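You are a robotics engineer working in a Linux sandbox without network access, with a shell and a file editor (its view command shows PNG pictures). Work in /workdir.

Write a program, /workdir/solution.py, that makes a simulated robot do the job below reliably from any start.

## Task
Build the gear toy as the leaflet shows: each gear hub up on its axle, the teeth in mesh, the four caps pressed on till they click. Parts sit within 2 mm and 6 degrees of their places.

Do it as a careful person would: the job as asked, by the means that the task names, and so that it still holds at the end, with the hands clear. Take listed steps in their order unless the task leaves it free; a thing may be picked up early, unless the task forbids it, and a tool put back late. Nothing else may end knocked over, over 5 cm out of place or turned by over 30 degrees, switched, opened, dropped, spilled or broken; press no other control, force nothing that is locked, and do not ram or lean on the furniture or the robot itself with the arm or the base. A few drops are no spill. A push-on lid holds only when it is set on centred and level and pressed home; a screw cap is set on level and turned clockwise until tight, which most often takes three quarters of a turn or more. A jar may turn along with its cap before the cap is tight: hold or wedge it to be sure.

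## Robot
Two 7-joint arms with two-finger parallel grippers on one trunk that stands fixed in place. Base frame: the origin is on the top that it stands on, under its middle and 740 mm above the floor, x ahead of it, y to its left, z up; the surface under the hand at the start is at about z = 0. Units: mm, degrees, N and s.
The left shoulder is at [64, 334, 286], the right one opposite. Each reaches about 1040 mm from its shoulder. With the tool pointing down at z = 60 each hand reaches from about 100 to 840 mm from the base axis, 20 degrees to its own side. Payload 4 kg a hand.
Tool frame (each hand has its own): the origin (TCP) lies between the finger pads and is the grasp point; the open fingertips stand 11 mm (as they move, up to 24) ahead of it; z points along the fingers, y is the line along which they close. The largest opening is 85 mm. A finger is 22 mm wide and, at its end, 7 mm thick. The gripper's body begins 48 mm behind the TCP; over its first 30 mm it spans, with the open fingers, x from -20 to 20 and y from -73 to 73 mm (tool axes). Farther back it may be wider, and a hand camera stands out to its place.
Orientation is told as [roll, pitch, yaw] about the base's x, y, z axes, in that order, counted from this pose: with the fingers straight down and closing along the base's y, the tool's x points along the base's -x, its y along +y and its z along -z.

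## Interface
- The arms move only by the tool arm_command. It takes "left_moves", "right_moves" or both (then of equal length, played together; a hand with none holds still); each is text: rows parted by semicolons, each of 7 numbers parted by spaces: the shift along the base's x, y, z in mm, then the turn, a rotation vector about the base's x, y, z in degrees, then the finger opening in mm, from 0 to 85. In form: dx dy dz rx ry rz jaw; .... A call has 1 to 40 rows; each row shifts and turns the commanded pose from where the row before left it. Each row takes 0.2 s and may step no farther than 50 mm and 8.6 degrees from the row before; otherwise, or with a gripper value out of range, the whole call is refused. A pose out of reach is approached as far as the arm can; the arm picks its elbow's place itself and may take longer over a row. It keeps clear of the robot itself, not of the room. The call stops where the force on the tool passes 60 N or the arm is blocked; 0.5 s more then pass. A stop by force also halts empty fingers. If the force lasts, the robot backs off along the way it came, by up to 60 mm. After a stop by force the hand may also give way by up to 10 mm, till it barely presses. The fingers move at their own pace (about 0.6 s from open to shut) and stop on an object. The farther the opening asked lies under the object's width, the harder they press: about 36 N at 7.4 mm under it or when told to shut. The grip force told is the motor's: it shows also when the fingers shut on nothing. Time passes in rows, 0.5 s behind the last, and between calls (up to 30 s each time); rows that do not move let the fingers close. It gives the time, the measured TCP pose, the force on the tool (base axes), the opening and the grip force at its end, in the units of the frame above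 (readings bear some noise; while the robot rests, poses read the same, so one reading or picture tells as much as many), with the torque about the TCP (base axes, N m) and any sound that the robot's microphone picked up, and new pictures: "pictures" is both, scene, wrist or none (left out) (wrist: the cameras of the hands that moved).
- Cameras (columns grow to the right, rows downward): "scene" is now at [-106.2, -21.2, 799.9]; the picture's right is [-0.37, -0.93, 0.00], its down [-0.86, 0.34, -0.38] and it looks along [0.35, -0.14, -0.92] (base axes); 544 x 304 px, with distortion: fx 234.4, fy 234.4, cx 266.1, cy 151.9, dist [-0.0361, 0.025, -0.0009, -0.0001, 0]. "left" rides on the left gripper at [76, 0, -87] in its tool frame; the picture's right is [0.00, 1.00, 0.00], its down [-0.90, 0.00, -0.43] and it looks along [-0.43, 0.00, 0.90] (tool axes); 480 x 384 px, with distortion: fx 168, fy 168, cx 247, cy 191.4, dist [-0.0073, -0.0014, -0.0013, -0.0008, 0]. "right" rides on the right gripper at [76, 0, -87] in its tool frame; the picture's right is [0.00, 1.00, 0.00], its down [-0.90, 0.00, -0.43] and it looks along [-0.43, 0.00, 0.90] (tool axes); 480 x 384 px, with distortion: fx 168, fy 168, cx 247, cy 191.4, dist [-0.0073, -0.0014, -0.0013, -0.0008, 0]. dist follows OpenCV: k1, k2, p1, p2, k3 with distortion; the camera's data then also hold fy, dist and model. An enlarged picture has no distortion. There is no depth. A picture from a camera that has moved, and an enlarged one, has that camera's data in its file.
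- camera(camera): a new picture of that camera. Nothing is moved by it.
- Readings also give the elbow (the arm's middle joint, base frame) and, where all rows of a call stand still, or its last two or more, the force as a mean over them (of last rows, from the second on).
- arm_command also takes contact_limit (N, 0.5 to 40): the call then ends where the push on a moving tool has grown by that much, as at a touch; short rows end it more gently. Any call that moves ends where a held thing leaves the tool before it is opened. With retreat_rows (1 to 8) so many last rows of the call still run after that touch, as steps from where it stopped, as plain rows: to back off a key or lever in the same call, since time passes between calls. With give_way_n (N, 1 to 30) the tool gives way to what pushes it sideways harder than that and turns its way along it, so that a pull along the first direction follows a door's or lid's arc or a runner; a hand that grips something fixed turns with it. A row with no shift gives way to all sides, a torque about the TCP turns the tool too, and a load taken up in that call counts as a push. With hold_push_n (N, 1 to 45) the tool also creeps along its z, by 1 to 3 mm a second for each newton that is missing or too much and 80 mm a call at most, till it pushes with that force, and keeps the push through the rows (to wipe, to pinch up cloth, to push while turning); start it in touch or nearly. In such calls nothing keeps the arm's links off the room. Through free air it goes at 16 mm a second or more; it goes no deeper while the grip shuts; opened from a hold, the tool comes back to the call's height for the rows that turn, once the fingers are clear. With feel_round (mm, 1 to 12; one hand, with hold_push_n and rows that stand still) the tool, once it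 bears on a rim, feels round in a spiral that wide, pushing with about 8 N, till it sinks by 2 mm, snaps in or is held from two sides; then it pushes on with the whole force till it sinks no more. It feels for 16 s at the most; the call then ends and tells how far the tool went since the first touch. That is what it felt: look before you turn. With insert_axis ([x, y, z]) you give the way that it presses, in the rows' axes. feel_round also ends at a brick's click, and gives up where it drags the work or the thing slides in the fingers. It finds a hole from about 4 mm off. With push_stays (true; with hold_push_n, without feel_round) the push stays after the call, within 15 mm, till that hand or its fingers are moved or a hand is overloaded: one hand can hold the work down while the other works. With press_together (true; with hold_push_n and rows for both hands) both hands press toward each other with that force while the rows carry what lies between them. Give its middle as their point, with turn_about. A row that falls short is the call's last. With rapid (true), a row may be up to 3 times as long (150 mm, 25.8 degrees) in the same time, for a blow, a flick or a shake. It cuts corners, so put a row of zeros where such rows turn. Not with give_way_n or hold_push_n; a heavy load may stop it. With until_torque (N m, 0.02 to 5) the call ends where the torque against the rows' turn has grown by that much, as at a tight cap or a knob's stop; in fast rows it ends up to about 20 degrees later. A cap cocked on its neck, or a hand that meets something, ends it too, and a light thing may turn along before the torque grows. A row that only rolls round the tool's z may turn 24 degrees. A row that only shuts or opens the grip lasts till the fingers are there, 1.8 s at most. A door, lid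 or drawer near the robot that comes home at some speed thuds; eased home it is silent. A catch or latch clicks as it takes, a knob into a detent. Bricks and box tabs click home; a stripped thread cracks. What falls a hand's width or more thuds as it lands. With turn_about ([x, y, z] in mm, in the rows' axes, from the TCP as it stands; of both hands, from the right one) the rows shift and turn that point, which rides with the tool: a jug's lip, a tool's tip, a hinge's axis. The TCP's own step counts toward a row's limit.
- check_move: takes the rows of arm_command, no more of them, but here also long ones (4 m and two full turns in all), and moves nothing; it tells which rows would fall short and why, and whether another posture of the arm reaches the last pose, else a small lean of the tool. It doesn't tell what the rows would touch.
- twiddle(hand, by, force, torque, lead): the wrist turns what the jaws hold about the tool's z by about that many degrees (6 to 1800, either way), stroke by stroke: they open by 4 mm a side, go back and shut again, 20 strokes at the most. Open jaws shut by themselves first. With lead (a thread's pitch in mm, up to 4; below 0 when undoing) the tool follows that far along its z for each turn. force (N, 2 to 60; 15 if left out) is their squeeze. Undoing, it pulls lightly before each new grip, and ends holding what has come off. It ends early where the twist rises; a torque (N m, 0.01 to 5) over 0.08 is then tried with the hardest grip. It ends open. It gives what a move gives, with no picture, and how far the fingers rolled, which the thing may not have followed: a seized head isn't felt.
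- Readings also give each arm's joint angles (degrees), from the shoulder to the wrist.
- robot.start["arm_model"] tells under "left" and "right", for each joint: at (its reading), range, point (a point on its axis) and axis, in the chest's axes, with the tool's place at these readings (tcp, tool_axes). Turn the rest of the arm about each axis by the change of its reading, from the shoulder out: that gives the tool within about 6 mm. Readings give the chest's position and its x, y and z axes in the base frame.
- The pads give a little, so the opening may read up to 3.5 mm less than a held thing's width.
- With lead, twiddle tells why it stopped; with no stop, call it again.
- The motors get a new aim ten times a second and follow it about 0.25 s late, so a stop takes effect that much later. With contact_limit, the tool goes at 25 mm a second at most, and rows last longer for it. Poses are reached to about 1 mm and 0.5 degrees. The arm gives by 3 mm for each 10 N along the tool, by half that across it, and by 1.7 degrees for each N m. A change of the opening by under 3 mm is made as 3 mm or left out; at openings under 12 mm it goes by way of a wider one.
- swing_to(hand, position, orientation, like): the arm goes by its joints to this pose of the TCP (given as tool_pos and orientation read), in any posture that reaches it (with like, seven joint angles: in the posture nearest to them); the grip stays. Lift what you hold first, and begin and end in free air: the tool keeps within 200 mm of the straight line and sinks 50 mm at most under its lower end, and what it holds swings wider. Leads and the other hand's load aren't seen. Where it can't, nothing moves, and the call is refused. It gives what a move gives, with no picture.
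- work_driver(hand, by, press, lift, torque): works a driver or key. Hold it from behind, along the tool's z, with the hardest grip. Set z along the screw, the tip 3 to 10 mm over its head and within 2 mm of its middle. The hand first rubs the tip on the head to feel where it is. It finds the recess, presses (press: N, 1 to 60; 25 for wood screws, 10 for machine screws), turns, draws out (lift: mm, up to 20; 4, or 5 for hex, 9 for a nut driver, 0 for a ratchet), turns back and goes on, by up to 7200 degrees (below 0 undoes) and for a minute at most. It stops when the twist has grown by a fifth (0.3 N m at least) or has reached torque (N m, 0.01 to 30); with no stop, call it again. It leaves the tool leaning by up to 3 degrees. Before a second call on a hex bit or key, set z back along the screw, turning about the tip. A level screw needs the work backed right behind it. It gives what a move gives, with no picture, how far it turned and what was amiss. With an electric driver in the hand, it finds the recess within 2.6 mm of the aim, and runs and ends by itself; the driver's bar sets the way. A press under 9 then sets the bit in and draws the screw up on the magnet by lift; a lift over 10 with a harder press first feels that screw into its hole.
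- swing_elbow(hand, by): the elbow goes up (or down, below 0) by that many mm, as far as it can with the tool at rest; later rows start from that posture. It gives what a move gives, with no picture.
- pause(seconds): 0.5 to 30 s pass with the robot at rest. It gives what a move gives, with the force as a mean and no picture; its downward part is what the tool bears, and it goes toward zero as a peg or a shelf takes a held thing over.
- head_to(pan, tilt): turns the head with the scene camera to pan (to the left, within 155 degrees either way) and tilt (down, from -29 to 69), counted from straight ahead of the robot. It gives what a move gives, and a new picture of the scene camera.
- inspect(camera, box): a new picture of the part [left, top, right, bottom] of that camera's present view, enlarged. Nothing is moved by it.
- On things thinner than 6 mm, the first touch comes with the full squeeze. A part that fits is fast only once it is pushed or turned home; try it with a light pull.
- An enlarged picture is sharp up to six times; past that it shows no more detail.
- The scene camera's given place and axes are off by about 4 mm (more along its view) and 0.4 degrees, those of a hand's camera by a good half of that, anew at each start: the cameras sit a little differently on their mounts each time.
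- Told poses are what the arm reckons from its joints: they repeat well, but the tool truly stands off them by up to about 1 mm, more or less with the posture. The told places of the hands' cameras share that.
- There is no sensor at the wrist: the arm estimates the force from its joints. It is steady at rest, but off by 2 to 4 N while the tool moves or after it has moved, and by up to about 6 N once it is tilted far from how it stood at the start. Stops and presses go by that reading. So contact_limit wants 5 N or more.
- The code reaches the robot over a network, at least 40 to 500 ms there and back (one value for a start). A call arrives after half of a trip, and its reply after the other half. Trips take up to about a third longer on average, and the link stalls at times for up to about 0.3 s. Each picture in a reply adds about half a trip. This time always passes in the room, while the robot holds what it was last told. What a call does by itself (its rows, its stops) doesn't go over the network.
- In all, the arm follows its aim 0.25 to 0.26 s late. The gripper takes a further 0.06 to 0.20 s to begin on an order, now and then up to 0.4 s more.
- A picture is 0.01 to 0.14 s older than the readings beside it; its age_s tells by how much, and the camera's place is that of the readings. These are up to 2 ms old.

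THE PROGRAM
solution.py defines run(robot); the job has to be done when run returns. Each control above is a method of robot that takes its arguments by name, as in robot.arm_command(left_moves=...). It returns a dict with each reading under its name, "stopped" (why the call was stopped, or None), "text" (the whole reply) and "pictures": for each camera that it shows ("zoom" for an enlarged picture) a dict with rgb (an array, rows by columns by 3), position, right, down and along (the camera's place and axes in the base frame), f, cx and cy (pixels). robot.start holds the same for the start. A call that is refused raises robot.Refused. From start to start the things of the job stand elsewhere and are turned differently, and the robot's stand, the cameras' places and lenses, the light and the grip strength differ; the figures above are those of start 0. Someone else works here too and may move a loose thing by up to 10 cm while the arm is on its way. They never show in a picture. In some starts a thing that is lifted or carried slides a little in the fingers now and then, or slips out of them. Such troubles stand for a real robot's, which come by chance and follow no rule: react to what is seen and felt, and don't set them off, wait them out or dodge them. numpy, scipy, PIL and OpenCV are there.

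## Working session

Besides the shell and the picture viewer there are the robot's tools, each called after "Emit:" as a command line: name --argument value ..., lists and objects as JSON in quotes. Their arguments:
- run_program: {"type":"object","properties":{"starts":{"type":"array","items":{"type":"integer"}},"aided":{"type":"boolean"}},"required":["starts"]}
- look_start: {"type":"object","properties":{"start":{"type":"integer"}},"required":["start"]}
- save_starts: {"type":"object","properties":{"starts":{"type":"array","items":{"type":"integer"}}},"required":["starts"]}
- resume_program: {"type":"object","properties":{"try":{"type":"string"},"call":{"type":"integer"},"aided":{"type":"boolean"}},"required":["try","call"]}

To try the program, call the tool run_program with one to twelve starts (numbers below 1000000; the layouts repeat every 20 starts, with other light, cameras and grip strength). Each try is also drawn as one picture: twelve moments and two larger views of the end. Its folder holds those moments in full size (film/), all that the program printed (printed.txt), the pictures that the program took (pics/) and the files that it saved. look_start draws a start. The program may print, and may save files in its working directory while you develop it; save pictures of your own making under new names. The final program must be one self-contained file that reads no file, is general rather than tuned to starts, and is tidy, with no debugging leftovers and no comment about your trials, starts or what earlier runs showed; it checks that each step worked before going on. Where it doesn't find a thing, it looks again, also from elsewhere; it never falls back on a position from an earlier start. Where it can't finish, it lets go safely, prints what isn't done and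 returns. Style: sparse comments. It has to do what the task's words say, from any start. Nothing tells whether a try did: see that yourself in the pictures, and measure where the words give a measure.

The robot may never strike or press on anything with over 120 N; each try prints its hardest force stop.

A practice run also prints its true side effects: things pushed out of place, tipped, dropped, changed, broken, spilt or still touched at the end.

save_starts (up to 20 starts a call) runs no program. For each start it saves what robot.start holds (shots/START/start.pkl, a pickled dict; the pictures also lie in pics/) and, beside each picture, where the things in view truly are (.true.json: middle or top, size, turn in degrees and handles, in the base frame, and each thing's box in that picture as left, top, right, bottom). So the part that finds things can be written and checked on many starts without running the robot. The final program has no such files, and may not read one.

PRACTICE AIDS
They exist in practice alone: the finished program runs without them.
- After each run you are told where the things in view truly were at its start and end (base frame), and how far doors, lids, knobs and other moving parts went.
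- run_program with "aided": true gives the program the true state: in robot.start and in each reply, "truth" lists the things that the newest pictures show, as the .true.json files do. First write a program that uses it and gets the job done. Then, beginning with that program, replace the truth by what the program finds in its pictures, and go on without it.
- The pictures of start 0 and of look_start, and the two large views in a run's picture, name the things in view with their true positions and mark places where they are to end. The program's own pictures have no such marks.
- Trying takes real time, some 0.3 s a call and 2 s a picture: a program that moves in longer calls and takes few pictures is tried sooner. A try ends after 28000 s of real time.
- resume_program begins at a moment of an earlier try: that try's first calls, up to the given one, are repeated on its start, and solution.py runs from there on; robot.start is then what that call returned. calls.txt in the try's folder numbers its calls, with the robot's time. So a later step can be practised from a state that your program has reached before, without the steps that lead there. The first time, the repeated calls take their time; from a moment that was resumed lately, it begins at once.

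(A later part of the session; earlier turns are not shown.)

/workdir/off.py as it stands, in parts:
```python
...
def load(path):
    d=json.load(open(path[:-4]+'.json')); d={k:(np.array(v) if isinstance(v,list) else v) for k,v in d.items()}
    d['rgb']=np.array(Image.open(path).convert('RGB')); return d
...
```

```bash
cd /workdir && ls runs | tail -14; cat replay.py; cat truth.py; grep -n "" runs/017_start11/trace.txt | awk -F: '$1>0' | grep -n -A60 "#28[0-9] " | head -110 | cut -c1-260
```

```text
014_start7
014_start8
014_start9
015_start0
015_start10
015_start5
015_start8
016_start8
017_start0
017_start10
017_start11
017_start12
017_start14
017_start5
import pickle,glob,numpy as np
from PIL import Image
class Done(BaseException): pass
class Replay:
    class Refused(Exception): pass
    def __init__(s,run,stop=10**9):
        s.rec=pickle.load(open(f'{run}/rec.pkl','rb')); s.n=0; s.stop=stop; s.files={}
        for f in sorted(glob.glob(f'{run}/pics/*.png')):
            a=np.array(Image.open(f).convert('RGB')); s.files[(a.shape,int(a.sum()))]=(a,f)
        s.start=s.fill(s.rec[0][2])
    def fill(s,r):
        return {**r,'pictures':{c:{**p,'rgb':s.files.get(p['rgb'],(np.zeros(p['rgb'][0],'u1'),''))[0]} for c,p in r['pictures'].items()}}
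    def file(s,n): return [s.files[p['rgb']][1] for p in s.rec[n][2]['pictures'].values()]
    def __getattr__(s,n):
        def g(**k):
            s.n+=1
            if s.n>s.stop or s.n>=len(s.rec): raise Done()
            name,_,r=s.rec[s.n]
            if name!=n: print('diverged at',s.n,name,n); raise Done()
            if isinstance(r,str): raise s.Refused(r)
            return s.fill(r)
        return g
def play(run,stop,src=None,patch=None):
    """returns (namespace, job, frames) with the program halted when it asks for call stop+1"""
    import sys
    g={'_p':lambda *a:0,'_s':str}; text=open(src or f'{run}/solution.py').read().split('# ---- development only')[0]; exec(text,g)
    if patch: patch(g)
    r=g['R']=Replay(run,stop); job=g['Job'](r); frames={}
    try: job.build()
    except Done:
        tb=sys.exc_info()[2]
        while tb: frames[tb.tb_frame.f_code.co_name]=dict(tb.tb_frame.f_locals); tb=tb.tb_next
    return g,job,frames
import json,glob,pickle
def truth(s):
    out=[]
    for c in ['scene','left','right']:
        for t in json.load(open(f'shots/{s}/pics/000_{c}.true.json'))['things']:
            if not any(o['name']==t['name'] and o['centre']==t['centre'] for o in out): out.append(t)
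    return out
if __name__=='__main__':
  for s in range(20):
    d=pickle.load(open(f'shots/{s}/start.pkl','rb'))
    print('==',s,d['left_tool_pos'],d['right_tool_pos'],d['head pan, tilt'],d['pictures']['scene']['position'], d['pictures']['scene']['f'], d['pictures']['left']['f'])
    print('  '+'; '.join(f"{t['name']} {[int(x) for x in t['centre']]} {[int(x) for x in t['size']] if t['name'] not in('axle cap',) else ''} y{int(t['yaw'])}"+(f" tilt{t['tilt']}" if t['tilt'] else '') for t in truth(s)))
275:275:  #280 > seat_cap left [322.65 4.79 43.50 y-64.8 r[0. 0.]] blue
276:276:   #280 > lower left [322.65 4.79 43.50 y-64.8 r[0. 0.]] -8.00 10
277:277:    #281 t456.6 arm_command STOP stopped in row 4 (left hand): contact
278-278:   < lower = -0.20 F[ 0.9 -1.5  0. ] [322.55 4.82 68.23 y-76.0 r1.9]
279:279:   #281 > lower left [322.65 4.79 43.50 y-64.8 r[0. 0.]] -11.20 18
280:280:    #282 t458.1 arm_command STOP heard: snap | stopped in row 4 (left hand): contact
281-281:   < lower = -2.80 F[ 0.6 -0.5  1.2] [322.45 4.82 65.63 y-76.0 r1.9]
282:282:   #282 > let_go left 6 
283-283:  < seat_cap = True
284:284:  #286 > inspect_axle left blue
285:285:   #286 > look_at_gear left blue [330.24 27.94 0.00 y-94.8 r[0. 0.]] (2,2,4,1,1,9) = Fit([322.19 4.94 23.29 y-98.4 r[-0.18 -0.09]] 0.99 n209)
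286-286:  < inspect_axle = (Fit([322.19 4.94 23.29 y-98.4 r[-0.18 -0.09]] 0.99 n209),Fit([322.08 4.92 44.16 y-98.4 r[-0.18 -0.07]] 1.00 n60))
287-287: < fit_part = (Fit([322.19 4.94 23.29 y-98.4 r[-0.18 -0.09]] 0.99 n209),Fit([322.08 4.92 44.16 y-98.4 r[-0.18 -0.07]] 1.00 n60))
288:288: #287 > fit_part cap green
289:289:  #287 > pick cap green
290:290:   #287 > travel left [432.79 266.38 116.50 y-11.2 r0.0] 
291-291:   #290 > spot left cap[432.79 266.38 -0.47 y-0.0 r[ 0.   -0.01]]
292-292:    #291 > identify left cap [432.29 267.88   8.  ] (arr,arr,arr,arr,arr,arr,arr,arr) = Fit([431.67 267.78 0.58 y-0.0 r[-0.02 -0.01]] 1.00 n60)
293-293:   < spot = cap[431.67 267.78 0.58 y-0.0 r[-0.02 -0.01]]
294-294:   #292 > close_on left cap[431.67 267.78 0.58 y-0.0 r[-0.02 -0.01]] [0.00 0.00 26.50 y-11.2 r0.0]
295-295:    #294 > measure left cap[431.67 267.78 0.58 y-0.0 r[-0.02 -0.01]] () = Fit([431.54 267.96 0.79 y-0.0 r[-0.04 -0.01]] 1.00 n60)
296-296:    #297 > measure left cap[431.54 267.96 0.79 y-0.0 r[-0.04 -0.01]] (view) = Fit([431.47 268.00 0.63 y-0.0 r[-0.04 -0.04]] 1.00 n120)
297-297:   < close_on = True
298-298:  < pick = Grasp(-12 left [0.00 0.00 26.50 y-11.2 r0.0] 0) cap[0.20 -0.02 25.76 y-11.1 r0.2]
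299-299:  #300 > aim_at_axle left green
300-300:   #300 > travel left [322.36 -19.48 93.76 y-45.9 r0.2] 
301-301:   #302 > look_at_load left = Fit([322.67 -19.59 67.56 y-34.8 r[0.03 0.19]] 1.00 n35) cap[-0.16 -0.18 25.72 y-11.1 r0.6]
302-302:   #303 > look_at_board left = Fit([329.93 28.32 0.20 y-94.9 r[-0.03 -0.06]] 0.96 n167)
303-303:  < aim_at_axle = [344.66 -42.65 43.50 y-34.8 r[0. 0.]]
304-304:  #304 > thread left [344.66 -42.65 43.50 y-34.8 r[0. 0.]] green
305-305:   #306 > lower left [344.66 -42.65 43.50 y-34.8 r[0. 0.]] 3.50 = 3.58 F[ 1.1  0.4 -0.1] [344.64 -42.68 72.80 y-45.9 r0.4]
306-306:   #307 > look_at_board left = Fit([330.13 28.24 0.82 y-94.9 r[-0.05 -0.11]] 0.87 n78)
307-307:  < thread = True
308-308:  #308 > seat_cap left [344.66 -42.65 43.50 y-34.8 r[0. 0.]] green
309-309:   #308 > lower left [344.66 -42.65 43.50 y-34.8 r[0. 0.]] -8.00 10 = -2.87 F[0.3 1.6 7.7] [345.15 -43.79 66.34 y-45.9 r0.8]
310-310:   #309 > lower left [344.66 -42.65 43.50 y-34.8 r[0. 0.]] -11.20 18
311-311:    #310 t490.5 arm_command  heard: snap
312-312:   < lower = -4.07 F[-2.5  5.8 22.4] [345.15 -43.79 65.14 y-45.9 r0.7]
313-313:   #310 > let_go left 6
314-314:    ! the left hand could not rise
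315-315:   ! the left hand could not rise
316-316:  ! the left hand could not rise
317-317: #314 > survey
318-318:  #314 > travel left [404.11 570.89 340.00 y125.0 r0.0] 
319-319:  #318 > scene_leaflet = [532.00 78.00 0.00 y-1.5 r[0. 0.]]
320-320:  #319 > scene_board = [331.04 27.00 0.42 y-94.9 r[-0.01 -0.04]]
321-321:  #324 > take_stock (view,view,view,view)  
322-322:  #324 > search
323-323:   #324 > travel left [240.00 350.00 170.00 y-0.0 r0.0] 
324-324:   #329 > identify left cap [316. 496.   8.] (arr,arr,arr,arr,arr,arr,arr,arr) = Fit([327.59 495.45 7.83 y67.1 r87.7] 0.30 n60)
325-325:   #330 > travel left [404.11 570.89 340.00 y125.0 r0.0] 
326-326:   #333 > travel right [240.00 -350.00 170.00 y-0.0 r0.0] 
327-327:   #338 > travel right [403.98 -570.91 340.00 y-125.0 r0.0] 
328-328:   #341 > travel left [420.00 300.00 170.00 y-0.0 r0.0] 
329-329:   #346 > travel left [404.11 570.89 340.00 y125.0 r0.0] 
330-330:   #349 > travel right [420.00 -300.00 170.00 y-0.0 r0.0] 
331-331:   #354 > travel right [403.98 -570.91 340.00 y-125.0 r0.0] 
332-332:   #357 > travel left [170.00 85.36 170.00 y-60.0 r0.0] 
333-333:   #361 > travel left [404.11 570.89 340.00 y125.0 r0.0] 
334-334:   #363 > travel right [170.00 -85.36 170.00 y60.0 r0.0] 
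335-335:   #367 > travel right [403.98 -570.91 340.00 y-125.0 r0.0] 
336-336:   #369 > travel left [390.00 -34.64 170.00 y-60.0 r0.0] 
337-337: #373 > fit_part cap green
338-338:  #373 > pick cap green
339-339:   ! no cap part is to be seen
340-340:  ! no cap part is to be seen
341-341: #373 > survey
342-342:  #373 > travel left [404.11 570.89 340.00 y125.0 r0.0] 
343-343:  #376 > scene_leaflet = [529.00 81.00 0.00 y-3.0 r[0. 0.]]
344-344:  #377 > scene_board = [331.03 27.00 0.43 y-94.9 r[-0.01 -0.04]]
345-345:  #382 > take_stock (view,view,view,view)  
346-346:  #382 > search
347-347:   #382 > travel left [240.00 350.00 170.00 y-0.0 r0.0] 
348-348:   #387 > identify left cap [316. 495.   8.] (arr,arr,arr,arr,arr,arr,arr,arr) = Fit([310.41 496.62 8.57 y-86.0 r89.9] 0.28 n60)
349-349:   #388 > travel left [404.11 570.89 340.00 y125.0 r0.0] 
350-350:   #391 > travel right [240.00 -350.00 170.00 y-0.0 r0.0]
```

```bash
cd /workdir && python3 - <<'E'
import pickle
rec=pickle.load(open('runs/017_start11/rec.pkl','rb'))
for n in range(308,317):
    name,k,r=rec[n]
    print(n,name,str(k)[:200])
    if not isinstance(r,str): print('   ',r.get('t'),r.get('left_tool_pos'),r.get('left_orientation'),r.get('left_force'),r.get('left_width'),r.get('left_finger_force'),r['stopped'],[l for l in r['text'].split('\n') if not l.startswith(('left_','right_','chest','head','t:'))])
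E
python3 truth.py | cut -c1-700 | head -8; python3 summ.py runs/017_start12 | tail -30; grep -n "crank_is_set" runs/017_start12/trace.txt
```

```text
308 inspect {'camera': 'left', 'box': [82, 121, 351, 335]}
    None None None None None None None ['1.76 times; it has an f, cx and cy of its own']
309 arm_command {'left_moves': '0.000 0.000 -3.019 0.000 0.000 0.000 8.000;0.000 0.000 -3.019 0.000 0.000 0.000 8.000;0.000 0.000 -3.019 0.000 0.000 0.000 8.000;0.000 0.000 -3.019 0.000 0.000 0.000 8.000;0.000 0.000 
    489.1 [345.7, -44.5, 66.5] [0.3, 0.7, 134.1] [0.3, 1.6, 7.7] 16.8 17.0 None ["left joints allow a turn about the tool's z of: [240.0, -220.0]"]
310 arm_command {'left_moves': '0.000 0.000 -2.775 0.000 0.000 0.000 8.000;0.000 0.000 -2.775 0.000 0.000 0.000 8.000;0.000 0.000 -2.775 0.000 0.000 0.000 8.000;0.000 0.000 0.000 0.000 0.000 0.000 8.000', 'contact_li
    490.5 [345.7, -44.5, 65.3] [0.2, 0.7, 134.1] [-2.5, 5.8, 22.4] 16.8 16.4 None ["left joints allow a turn about the tool's z of: [240.0, -220.0]", 'heard: snap']
311 arm_command {'left_moves': '0.000 0.000 0.000 0.000 0.000 0.000 15.000;0.000 0.000 0.000 0.000 0.000 0.000 15.000'}
    492.4 [345.5, -44.4, 65.7] [0.1, 0.7, 134.1] [0.5, 1.1, -0.1] 16.8 21.7 None ["left joints allow a turn about the tool's z of: [240.0, -220.0]"]
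312 arm_command {'left_moves': '0.000 0.000 0.000 0.000 0.000 0.000 19.000;0.000 0.000 0.000 0.000 0.000 0.000 19.000'}
    493.3 [345.5, -44.4, 65.7] [0.1, 0.7, 134.1] [0.8, 1.0, -0.4] 18.8 0.0 None ["left joints allow a turn about the tool's z of: [240.0, -220.0]"]
313 arm_command {'left_moves': '0.000 0.000 0.000 0.000 0.000 0.000 23.000;0.000 0.000 0.000 0.000 0.000 0.000 23.000'}
    494.5 [345.5, -44.4, 65.6] [0.1, 0.7, 134.1] [0.7, 0.8, -0.4] 22.8 0.1 None ["left joints allow a turn about the tool's z of: [240.0, -220.0]"]
314 arm_command {'left_moves': '0.000 0.000 18.333 0.000 0.000 0.000 23.000;0.000 0.000 18.333 0.000 0.000 0.000 23.000;0.000 0.000 18.333 0.000 0.000 0.000 23.000;0.000 0.000 0.000 0.000 0.000 0.000 23.000'}
    495.9 [345.2, -43.7, 108.6] [0.1, 0.8, 134.1] [2.6, 1.9, -0.5] 22.8 0.1 None ["left joints allow a turn about the tool's z of: [240.0, -220.0]"]
315 swing_to {'hand': 'left', 'position': [404.6646950870259, 570.1822289717265, 360.1561818336397], 'orientation': [0.0, 0.0, -55.0], 'like': [-35.206981552587685, 14.665071082754997, 0.0, 79.60388728070872, -0.0
    500.9 [404.3, 570.3, 360.2] [-0.1, 0.0, -55.0] [2.0, -0.1, -0.6] 22.8 0.0 None []
316 swing_to {'hand': 'left', 'position': [404.6646950870259, 570.1822289717265, 340.1561818336397], 'orientation': [0.0, 0.0, -55.0], 'like': [-35.20681732791188, 14.956089111819868, 0.0, 82.87896640907341, -0.00
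    501.8 [404.5, 570.3, 340.0] [-0.1, 0.0, -55.0] [1.2, 1.3, 0.2] 22.8 0.1 None []
== 0 [375.9, -10.7, 339.9] [482.9, -498.4, 247.4] [-21.5, 67.6] [-106.2  -21.2  799.9] 234.4 168.0
  gear board [294, -111, 26] [225, 120, 52] y-87; red gear [419, -17, 17] [72, 71, 33] y-172; yellow gear [261, -468, 10] [44, 45, 20] y150; blue gear [324, 120, 10] [63, 63, 20] y-165; green gear [212, 144, 10] [54, 54, 20] y-110; axle cap [289, 256, 9]  y-174; axle cap [423, -90, 9]  y-97; axle cap [164, -368, 9]  y70; axle cap [122, -125, 9]  y-82; leaflet [579, -100, 133] [420, 193, 265] y-90
== 1 [492.4, 230.8, 304.9] [432.4, -155.0, 330.7] [21.0, 57.8] [-94.9  25.  810.9] 223.5 168.0
  gear board [291, 27, 26] [225, 120, 52] y-103; red gear [381, -167, 17] [72, 71, 33] y22; yellow gear [152, -163, 10] [44, 45, 20] y114; blue gear [250, 281, 10] [63, 63, 20] y-66; green gear [484, 185, 10] [54, 54, 20] y75; axle cap [422, 142, 9]  y1; axle cap [241, 185, 9]  y128; axle cap [484, 39, 9]  y-177; axle cap [300, -187, 9]  y88; leaflet [629, 50, 133] [420, 193, 265] y-90; top plate [375, 535, 24] [152, 132, 48] y-86
== 2 [502.5, 374.5, 327.9] [536.8, -85.8, 276.1] [16.0, 56.6] [-91.6  19.6 812.5] 232.1 168.0
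  gear board [280, 51, 26] [225, 120, 52] y-177; red gear [197, -237, 17] [72, 71, 33] y-108; yellow gear [308, -208, 10] [44, 45, 20] y-49; blue gear [251, 251, 10] [63, 63, 20] y-15; green gear [382, 261, 10] [54, 54, 20] y53; axle cap [481, 305, 9]  y165; axle cap [383, 406, 9]  y140; axle cap [393, -300, 9]  y-7; axle cap [307, -73, 9]  y43; leaflet [550, -37, 133] [420, 193, 265] y-90; top plate [325, 535, 24] [152, 132, 48] y-86; lantern rib [360, 673, 75] [41, 6, 137] y-90; lantern rib [315, 673, 75] [41, 6, 137] y-90
== 3 [429.2, 165.8, 278.7] [507.2, -310.8, 267.4] [15.4, 60.0] [-95.2  17.9 808.2] 235.9 168.0
  gear board [215, -42, 26] [225, 120, 52] y124; red gear [381, -197, 17] [72, 71, 33] y177; yellow gear [258, -231, 10] [44, 45, 20] y43; blue gear [402, 95, 10] [63, 63, 20] y124; green gear [275, 218, 10] [54, 54, 20] y-123; axle cap [144, 131, 9]  y-167; axle cap [174, 172, 9]  y0; axle cap [412, -10, 9]  y-68; axle cap [461, -263, 9]  y134; leaflet [573, 23, 133] [420, 193, 265] y-90; top plate [325, 485, 24] [152, 132, 48] y-86
== runs/017_start12
S
 #38 red: id0.99 c SLIP ! the red part is not in the fingers S
 #63 red: id0.99 c L(0.99 -0.61 0.30 31.36) 25.3 L(0.98 z47.0 y-89) 0.3 => z22.7 y-88 1.00
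 #93 yel: id1.00 c R(0.99 0.11 0.20 31.85) 24.5 R(0.99 z46.3 y104) 0.3 => z22.4 y-78 1.00
 #129 blu: id0.98 c DOWN L(1.00 5.19 0.38 33.18) id1.00 c R(0.99 -0.49 0.21 31.51) 24.6 R(0.99 z46.7 y-16) 0.6 => z23.2 y-82 0.99
 #190 gre: id0.98 c L(0.99 -0.30 0.30 31.37) 24.4 L(0.99 z46.6 y-169) 0.7 => z22.9 y-92 1.00 cap 48.23 0.28
 #225 cap: id1.00 c L(0.94 -0.08 0.36 26.15) 3.3 -3.6 -3.9 SNAP -3.8 => z22.7 y-98 1.00 cap 43.91 1.00
 #254 cap: id1.00 c L(0.97 0.33 0.34 26.33) 3.5 -3.5 -3.9 SNAP -4.3 => z23.1 y-78 0.94 cap 44.02 0.95
 #283 cap: id0.98 c L(0.97 -0.04 0.31 25.92) 2.8 SNAP -1.5 => z23.2 y-82 0.96 cap 44.23 1.00
 #310 cap: id0.98 c DOWN L(0.93 7.65 0.45 28.12) id1.00 c R(1.00 0.26 0.29 26.31) 3.5 -3.2 -3.2 SNAP -3.5 => z22.8 y-92 0.95 cap 43.71 0.97
 CRANK => z22.9 y-98 1.00 c
 CRANK => z22.8 y-123 1.00 c
 CRANK => z22.9 y-93 1.00 c
 CRANK => z22.7 y-91 1.00
358: #364 > crank_is_set
374: < crank_is_set = False
375: #385 > crank_is_set
391: < crank_is_set = False
392: #405 > crank_is_set
408: < crank_is_set = False
409: #426 > crank_is_set
417: < crank_is_set = True
```

```bash
cd /workdir && sed -n 358,418p runs/017_start12/trace.txt | cut -c1-240; cat runs/017_start12/printed.txt | tail -5; ls runs/017_start12
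```

```text
 #364 > crank_is_set
  #364 > face_board
   #364 > travel right [264.02 2.65 125.00 y60.0 r0.0] 
   #367 > look_at_board right = Fit([233.93 -49.38 0.50 y-90.1 r[ 0.06 -0.03]] 0.97 n221)
  < face_board = right
  #368 > inspect_axle right red
   #368 > look_at_gear right red [233.93 -49.38 0.00 y-90.1 r[0. 0.]] (2,2,4,1,1,9) = Fit([228.35 11.51 22.91 y-97.6 r[ 0.18 -0.22]] 1.00 n225)
  < inspect_axle = (Fit([228.35 11.51 22.91 y-97.6 r[ 0.18 -0.22]] 1.00 n225),None)
  #369 > travel right [228.11 11.23 144.00 y104.9 r0.0] 
  #372 > look_at_board right = Fit([233.92 -49.32 0.45 y-90.1 r[-0.01 -0.01]] 0.98 n204)
  #373 > close_on right red[228.12 11.29 22.00 y-97.6 r[0. 0.]] [0.00 0.00 32.00 y-157.5 r0.0]
   #375 > measure right red[228.12 11.29 22.00 y-97.6 r[0. 0.]] () = Fit([228.38 11.49 22.68 y-97.6 r[ 0.13 -0.05]] 0.91 n235)
   #378 > measure right red[228.38 11.49 22.68 y-97.6 r[ 0.13 -0.05]] (view) = Fit([228.15 11.32 22.85 y-64.9 r[0.1  0.01]] 0.83 n183)
  < close_on = True
  #380 > spin right -25.23 
  #381 > let_go right 
 < crank_is_set = False
 #385 > crank_is_set
  #385 > face_board
   #385 > travel right [263.92 2.64 125.00 y60.0 r0.0] 
   #388 > look_at_board right = Fit([234.13 -49.33 0.40 y-90.3 r[ 0.07 -0.04]] 0.97 n222)
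  < face_board = right
  #389 > inspect_axle right red
   #389 > look_at_gear right red [234.13 -49.33 0.00 y-90.3 r[0. 0.]] (2,2,4,1,1,9) = Fit([228.80 11.47 22.78 y-122.9 r[ 0.13 -0.23]] 1.00 n224)
  < inspect_axle = (Fit([228.80 11.47 22.78 y-122.9 r[ 0.13 -0.23]] 1.00 n224),None)
  #390 > travel right [228.50 11.29 144.00 y57.1 r0.0] 
  #392 > look_at_board right = Fit([234.17 -49.27 0.69 y-90.2 r[-0.01 -0.06]] 0.99 n137)
  #393 > close_on right red[228.51 11.36 22.00 y-122.9 r[0. 0.]] [0.00 0.00 32.00 y180.0 r0.0]
   #395 > measure right red[228.51 11.36 22.00 y-122.9 r[0. 0.]] () = Fit([228.54 11.46 22.58 y-122.9 r[ 0.15 -0.27]] 0.92 n238)
   #398 > measure right red[228.54 11.46 22.58 y-122.9 r[ 0.15 -0.27]] (view) = Fit([228.54 11.08 22.37 y-122.9 r[ 0.18 -0.18]] 0.87 n185)
  < close_on = True
  #400 > spin right 30.00 
  #401 > let_go right 
 < crank_is_set = False
 #405 > crank_is_set
  #405 > face_board
   #405 > travel right [264.17 2.69 125.00 y60.0 r0.0] 
   #408 > look_at_board right = Fit([234.17 -49.27 0.59 y-90.2 r[ 0.04 -0.  ]] 0.97 n222)
  < face_board = right
  #409 > inspect_axle right red
   #409 > look_at_gear right red [234.17 -49.27 0.00 y-90.2 r[0. 0.]] (2,2,4,1,1,9) = Fit([228.68 11.46 22.86 y-93.2 r[ 0.11 -0.22]] 1.00 n226)
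  < inspect_axle = (Fit([228.68 11.46 22.86 y-93.2 r[ 0.11 -0.22]] 1.00 n226),None)
  #410 > travel right [228.49 11.35 144.00 y86.8 r0.0] 
  #413 > look_at_board right = Fit([234.36 -49.28 0.64 y-90.2 r[ 0.02 -0.03]] 0.98 n198)
  #414 > close_on right red[228.72 11.34 22.00 y-93.2 r[0. 0.]] [0.00 0.00 32.00 y180.0 r0.0]
   #416 > measure right red[228.72 11.34 22.00 y-93.2 r[0. 0.]] () = Fit([228.69 11.31 22.78 y-93.2 r[ 0.13 -0.11]] 0.91 n234)
   #419 > measure right red[228.69 11.31 22.78 y-93.2 r[ 0.13 -0.11]] (view) = Fit([228.57 11.45 22.61 y-93.2 r[ 0.05 -0.09]] 0.88 n187)
  < close_on = True
  #421 > spin right 2.99 
  #422 > let_go right 
 < crank_is_set = False
 #426 > crank_is_set
  #426 > face_board
   #426 > travel right [264.36 2.68 125.00 y60.0 r0.0] 
   #429 > look_at_board right = Fit([234.29 -49.33 0.46 y-90.3 r[ 0.06 -0.01]] 0.97 n222)
  < face_board = right
  #430 > inspect_axle right red
   #430 > look_at_gear right red [234.29 -49.33 0.00 y-90.3 r[0. 0.]] (2,2,4,1,1,9) = Fit([228.86 11.29 22.74 y-91.3 r[ 0.11 -0.22]] 1.00 n225)
  < inspect_axle = (Fit([228.86 11.29 22.74 y-91.3 r[ 0.11 -0.22]] 1.00 n225),None)
 < crank_is_set = True
 #431 > travel right [403.98 -570.91 340.00 y-125.0 r0.0] 
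Setback: the red part is not in the fingers
left to do []
calls 433 time 844.0 cpu 21
calls.txt
film
film.png
pics
printed.txt
rec.pkl
solution.py
trace.txt
```

```bash
cd /workdir && grep -B1 -h "left the tool\|not in the fingers" runs/01[0-7]*/trace.txt | grep -v "^--" | grep -v "^ *! " | cut -c1-220 | head -40; python3 - <<'E'
import pickle
d=pickle.load(open('shots/5/start.pkl','rb'))
print(d['arm_model']['left']['range'], d['arm_model']['left']['point'])
E
```

```text
   #172 > measure right blue[249.01 269.80 1.17 y-9.1 r[ 0.19 -0.09]] (view) = Fit([249.02 269.32 0.55 y-9.2 r[ 0.15 -0.05]] 1.00 n174)
   #175 t303.9 arm_command STOP stopped in row 4 (right hand): the held thing left the tool; the commanded pose is now the measured one
   #473 > travel right [255.22 96.35 99.62 y-25.6 r0.1]
    #474 t813.8 swing_to STOP stopped (right hand): the held thing left the tool; the commanded pose is now the measured one
   posture off [  3.26  10.54  -1.2  -22.33   1.03  11.74  78.48] [ 65.24  35.36   0.    99.03  -0.03  45.46 -90.78]
   #128 t287.9 arm_command STOP stopped in row 3 (right hand): contact
   #163 > travel left [274.13 1.59 99.60 y159.3 r0.3]
    #164 t302.6 swing_to STOP stopped (left hand): the held thing left the tool; the commanded pose is now the measured one
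   posture off [-13.9   -1.46   0.     2.91  -0.01  -1.5  -74.1 ] [ 56.9   28.06   0.   113.99   0.41  37.8  143.5 ]
   #81 > travel right [231.91 76.09 99.29 y151.2 r0.4]
    #82 t165.0 swing_to STOP stopped (right hand): the held thing left the tool; the commanded pose is now the measured one
   posture off [-34.56  -4.57  -0.5    9.13   0.1   -4.31 -78.48] [ 67.16  32.67   0.   104.67   0.6   42.51  83.58]
   #107 > travel right [227.59 68.73 99.58 y140.8 r0.2]
    #108 t203.2 swing_to STOP stopped (right hand): the held thing left the tool; the commanded pose is now the measured one
   posture off [-15.62  -1.77  -0.3    3.76   0.57  -2.   -33.15] [ 67.12  31.97   0.   106.04   0.23  42.1   73.55]
   < close_on = True
   #52 t138.6 arm_command STOP stopped in row 4 (left hand): the held thing left the tool; the commanded pose is now the measured one
[[-175.0, 175.0], [-126.0, 126.0], [-175.0, 175.0], [2.0, 145.0], [-175.0, 175.0], [-117.0, 117.0], [-175.0, 175.0]] [[60.0, 330.0, -128.3], [57.4, 334.7, 0.0], [134.5, 383.9, 189.6], [212.0, 422.2, 381.5], [387.3, 312.5, 355.1], [477.8, 259.2, 340.5], [477.6, 259.1, 173.0]]
```

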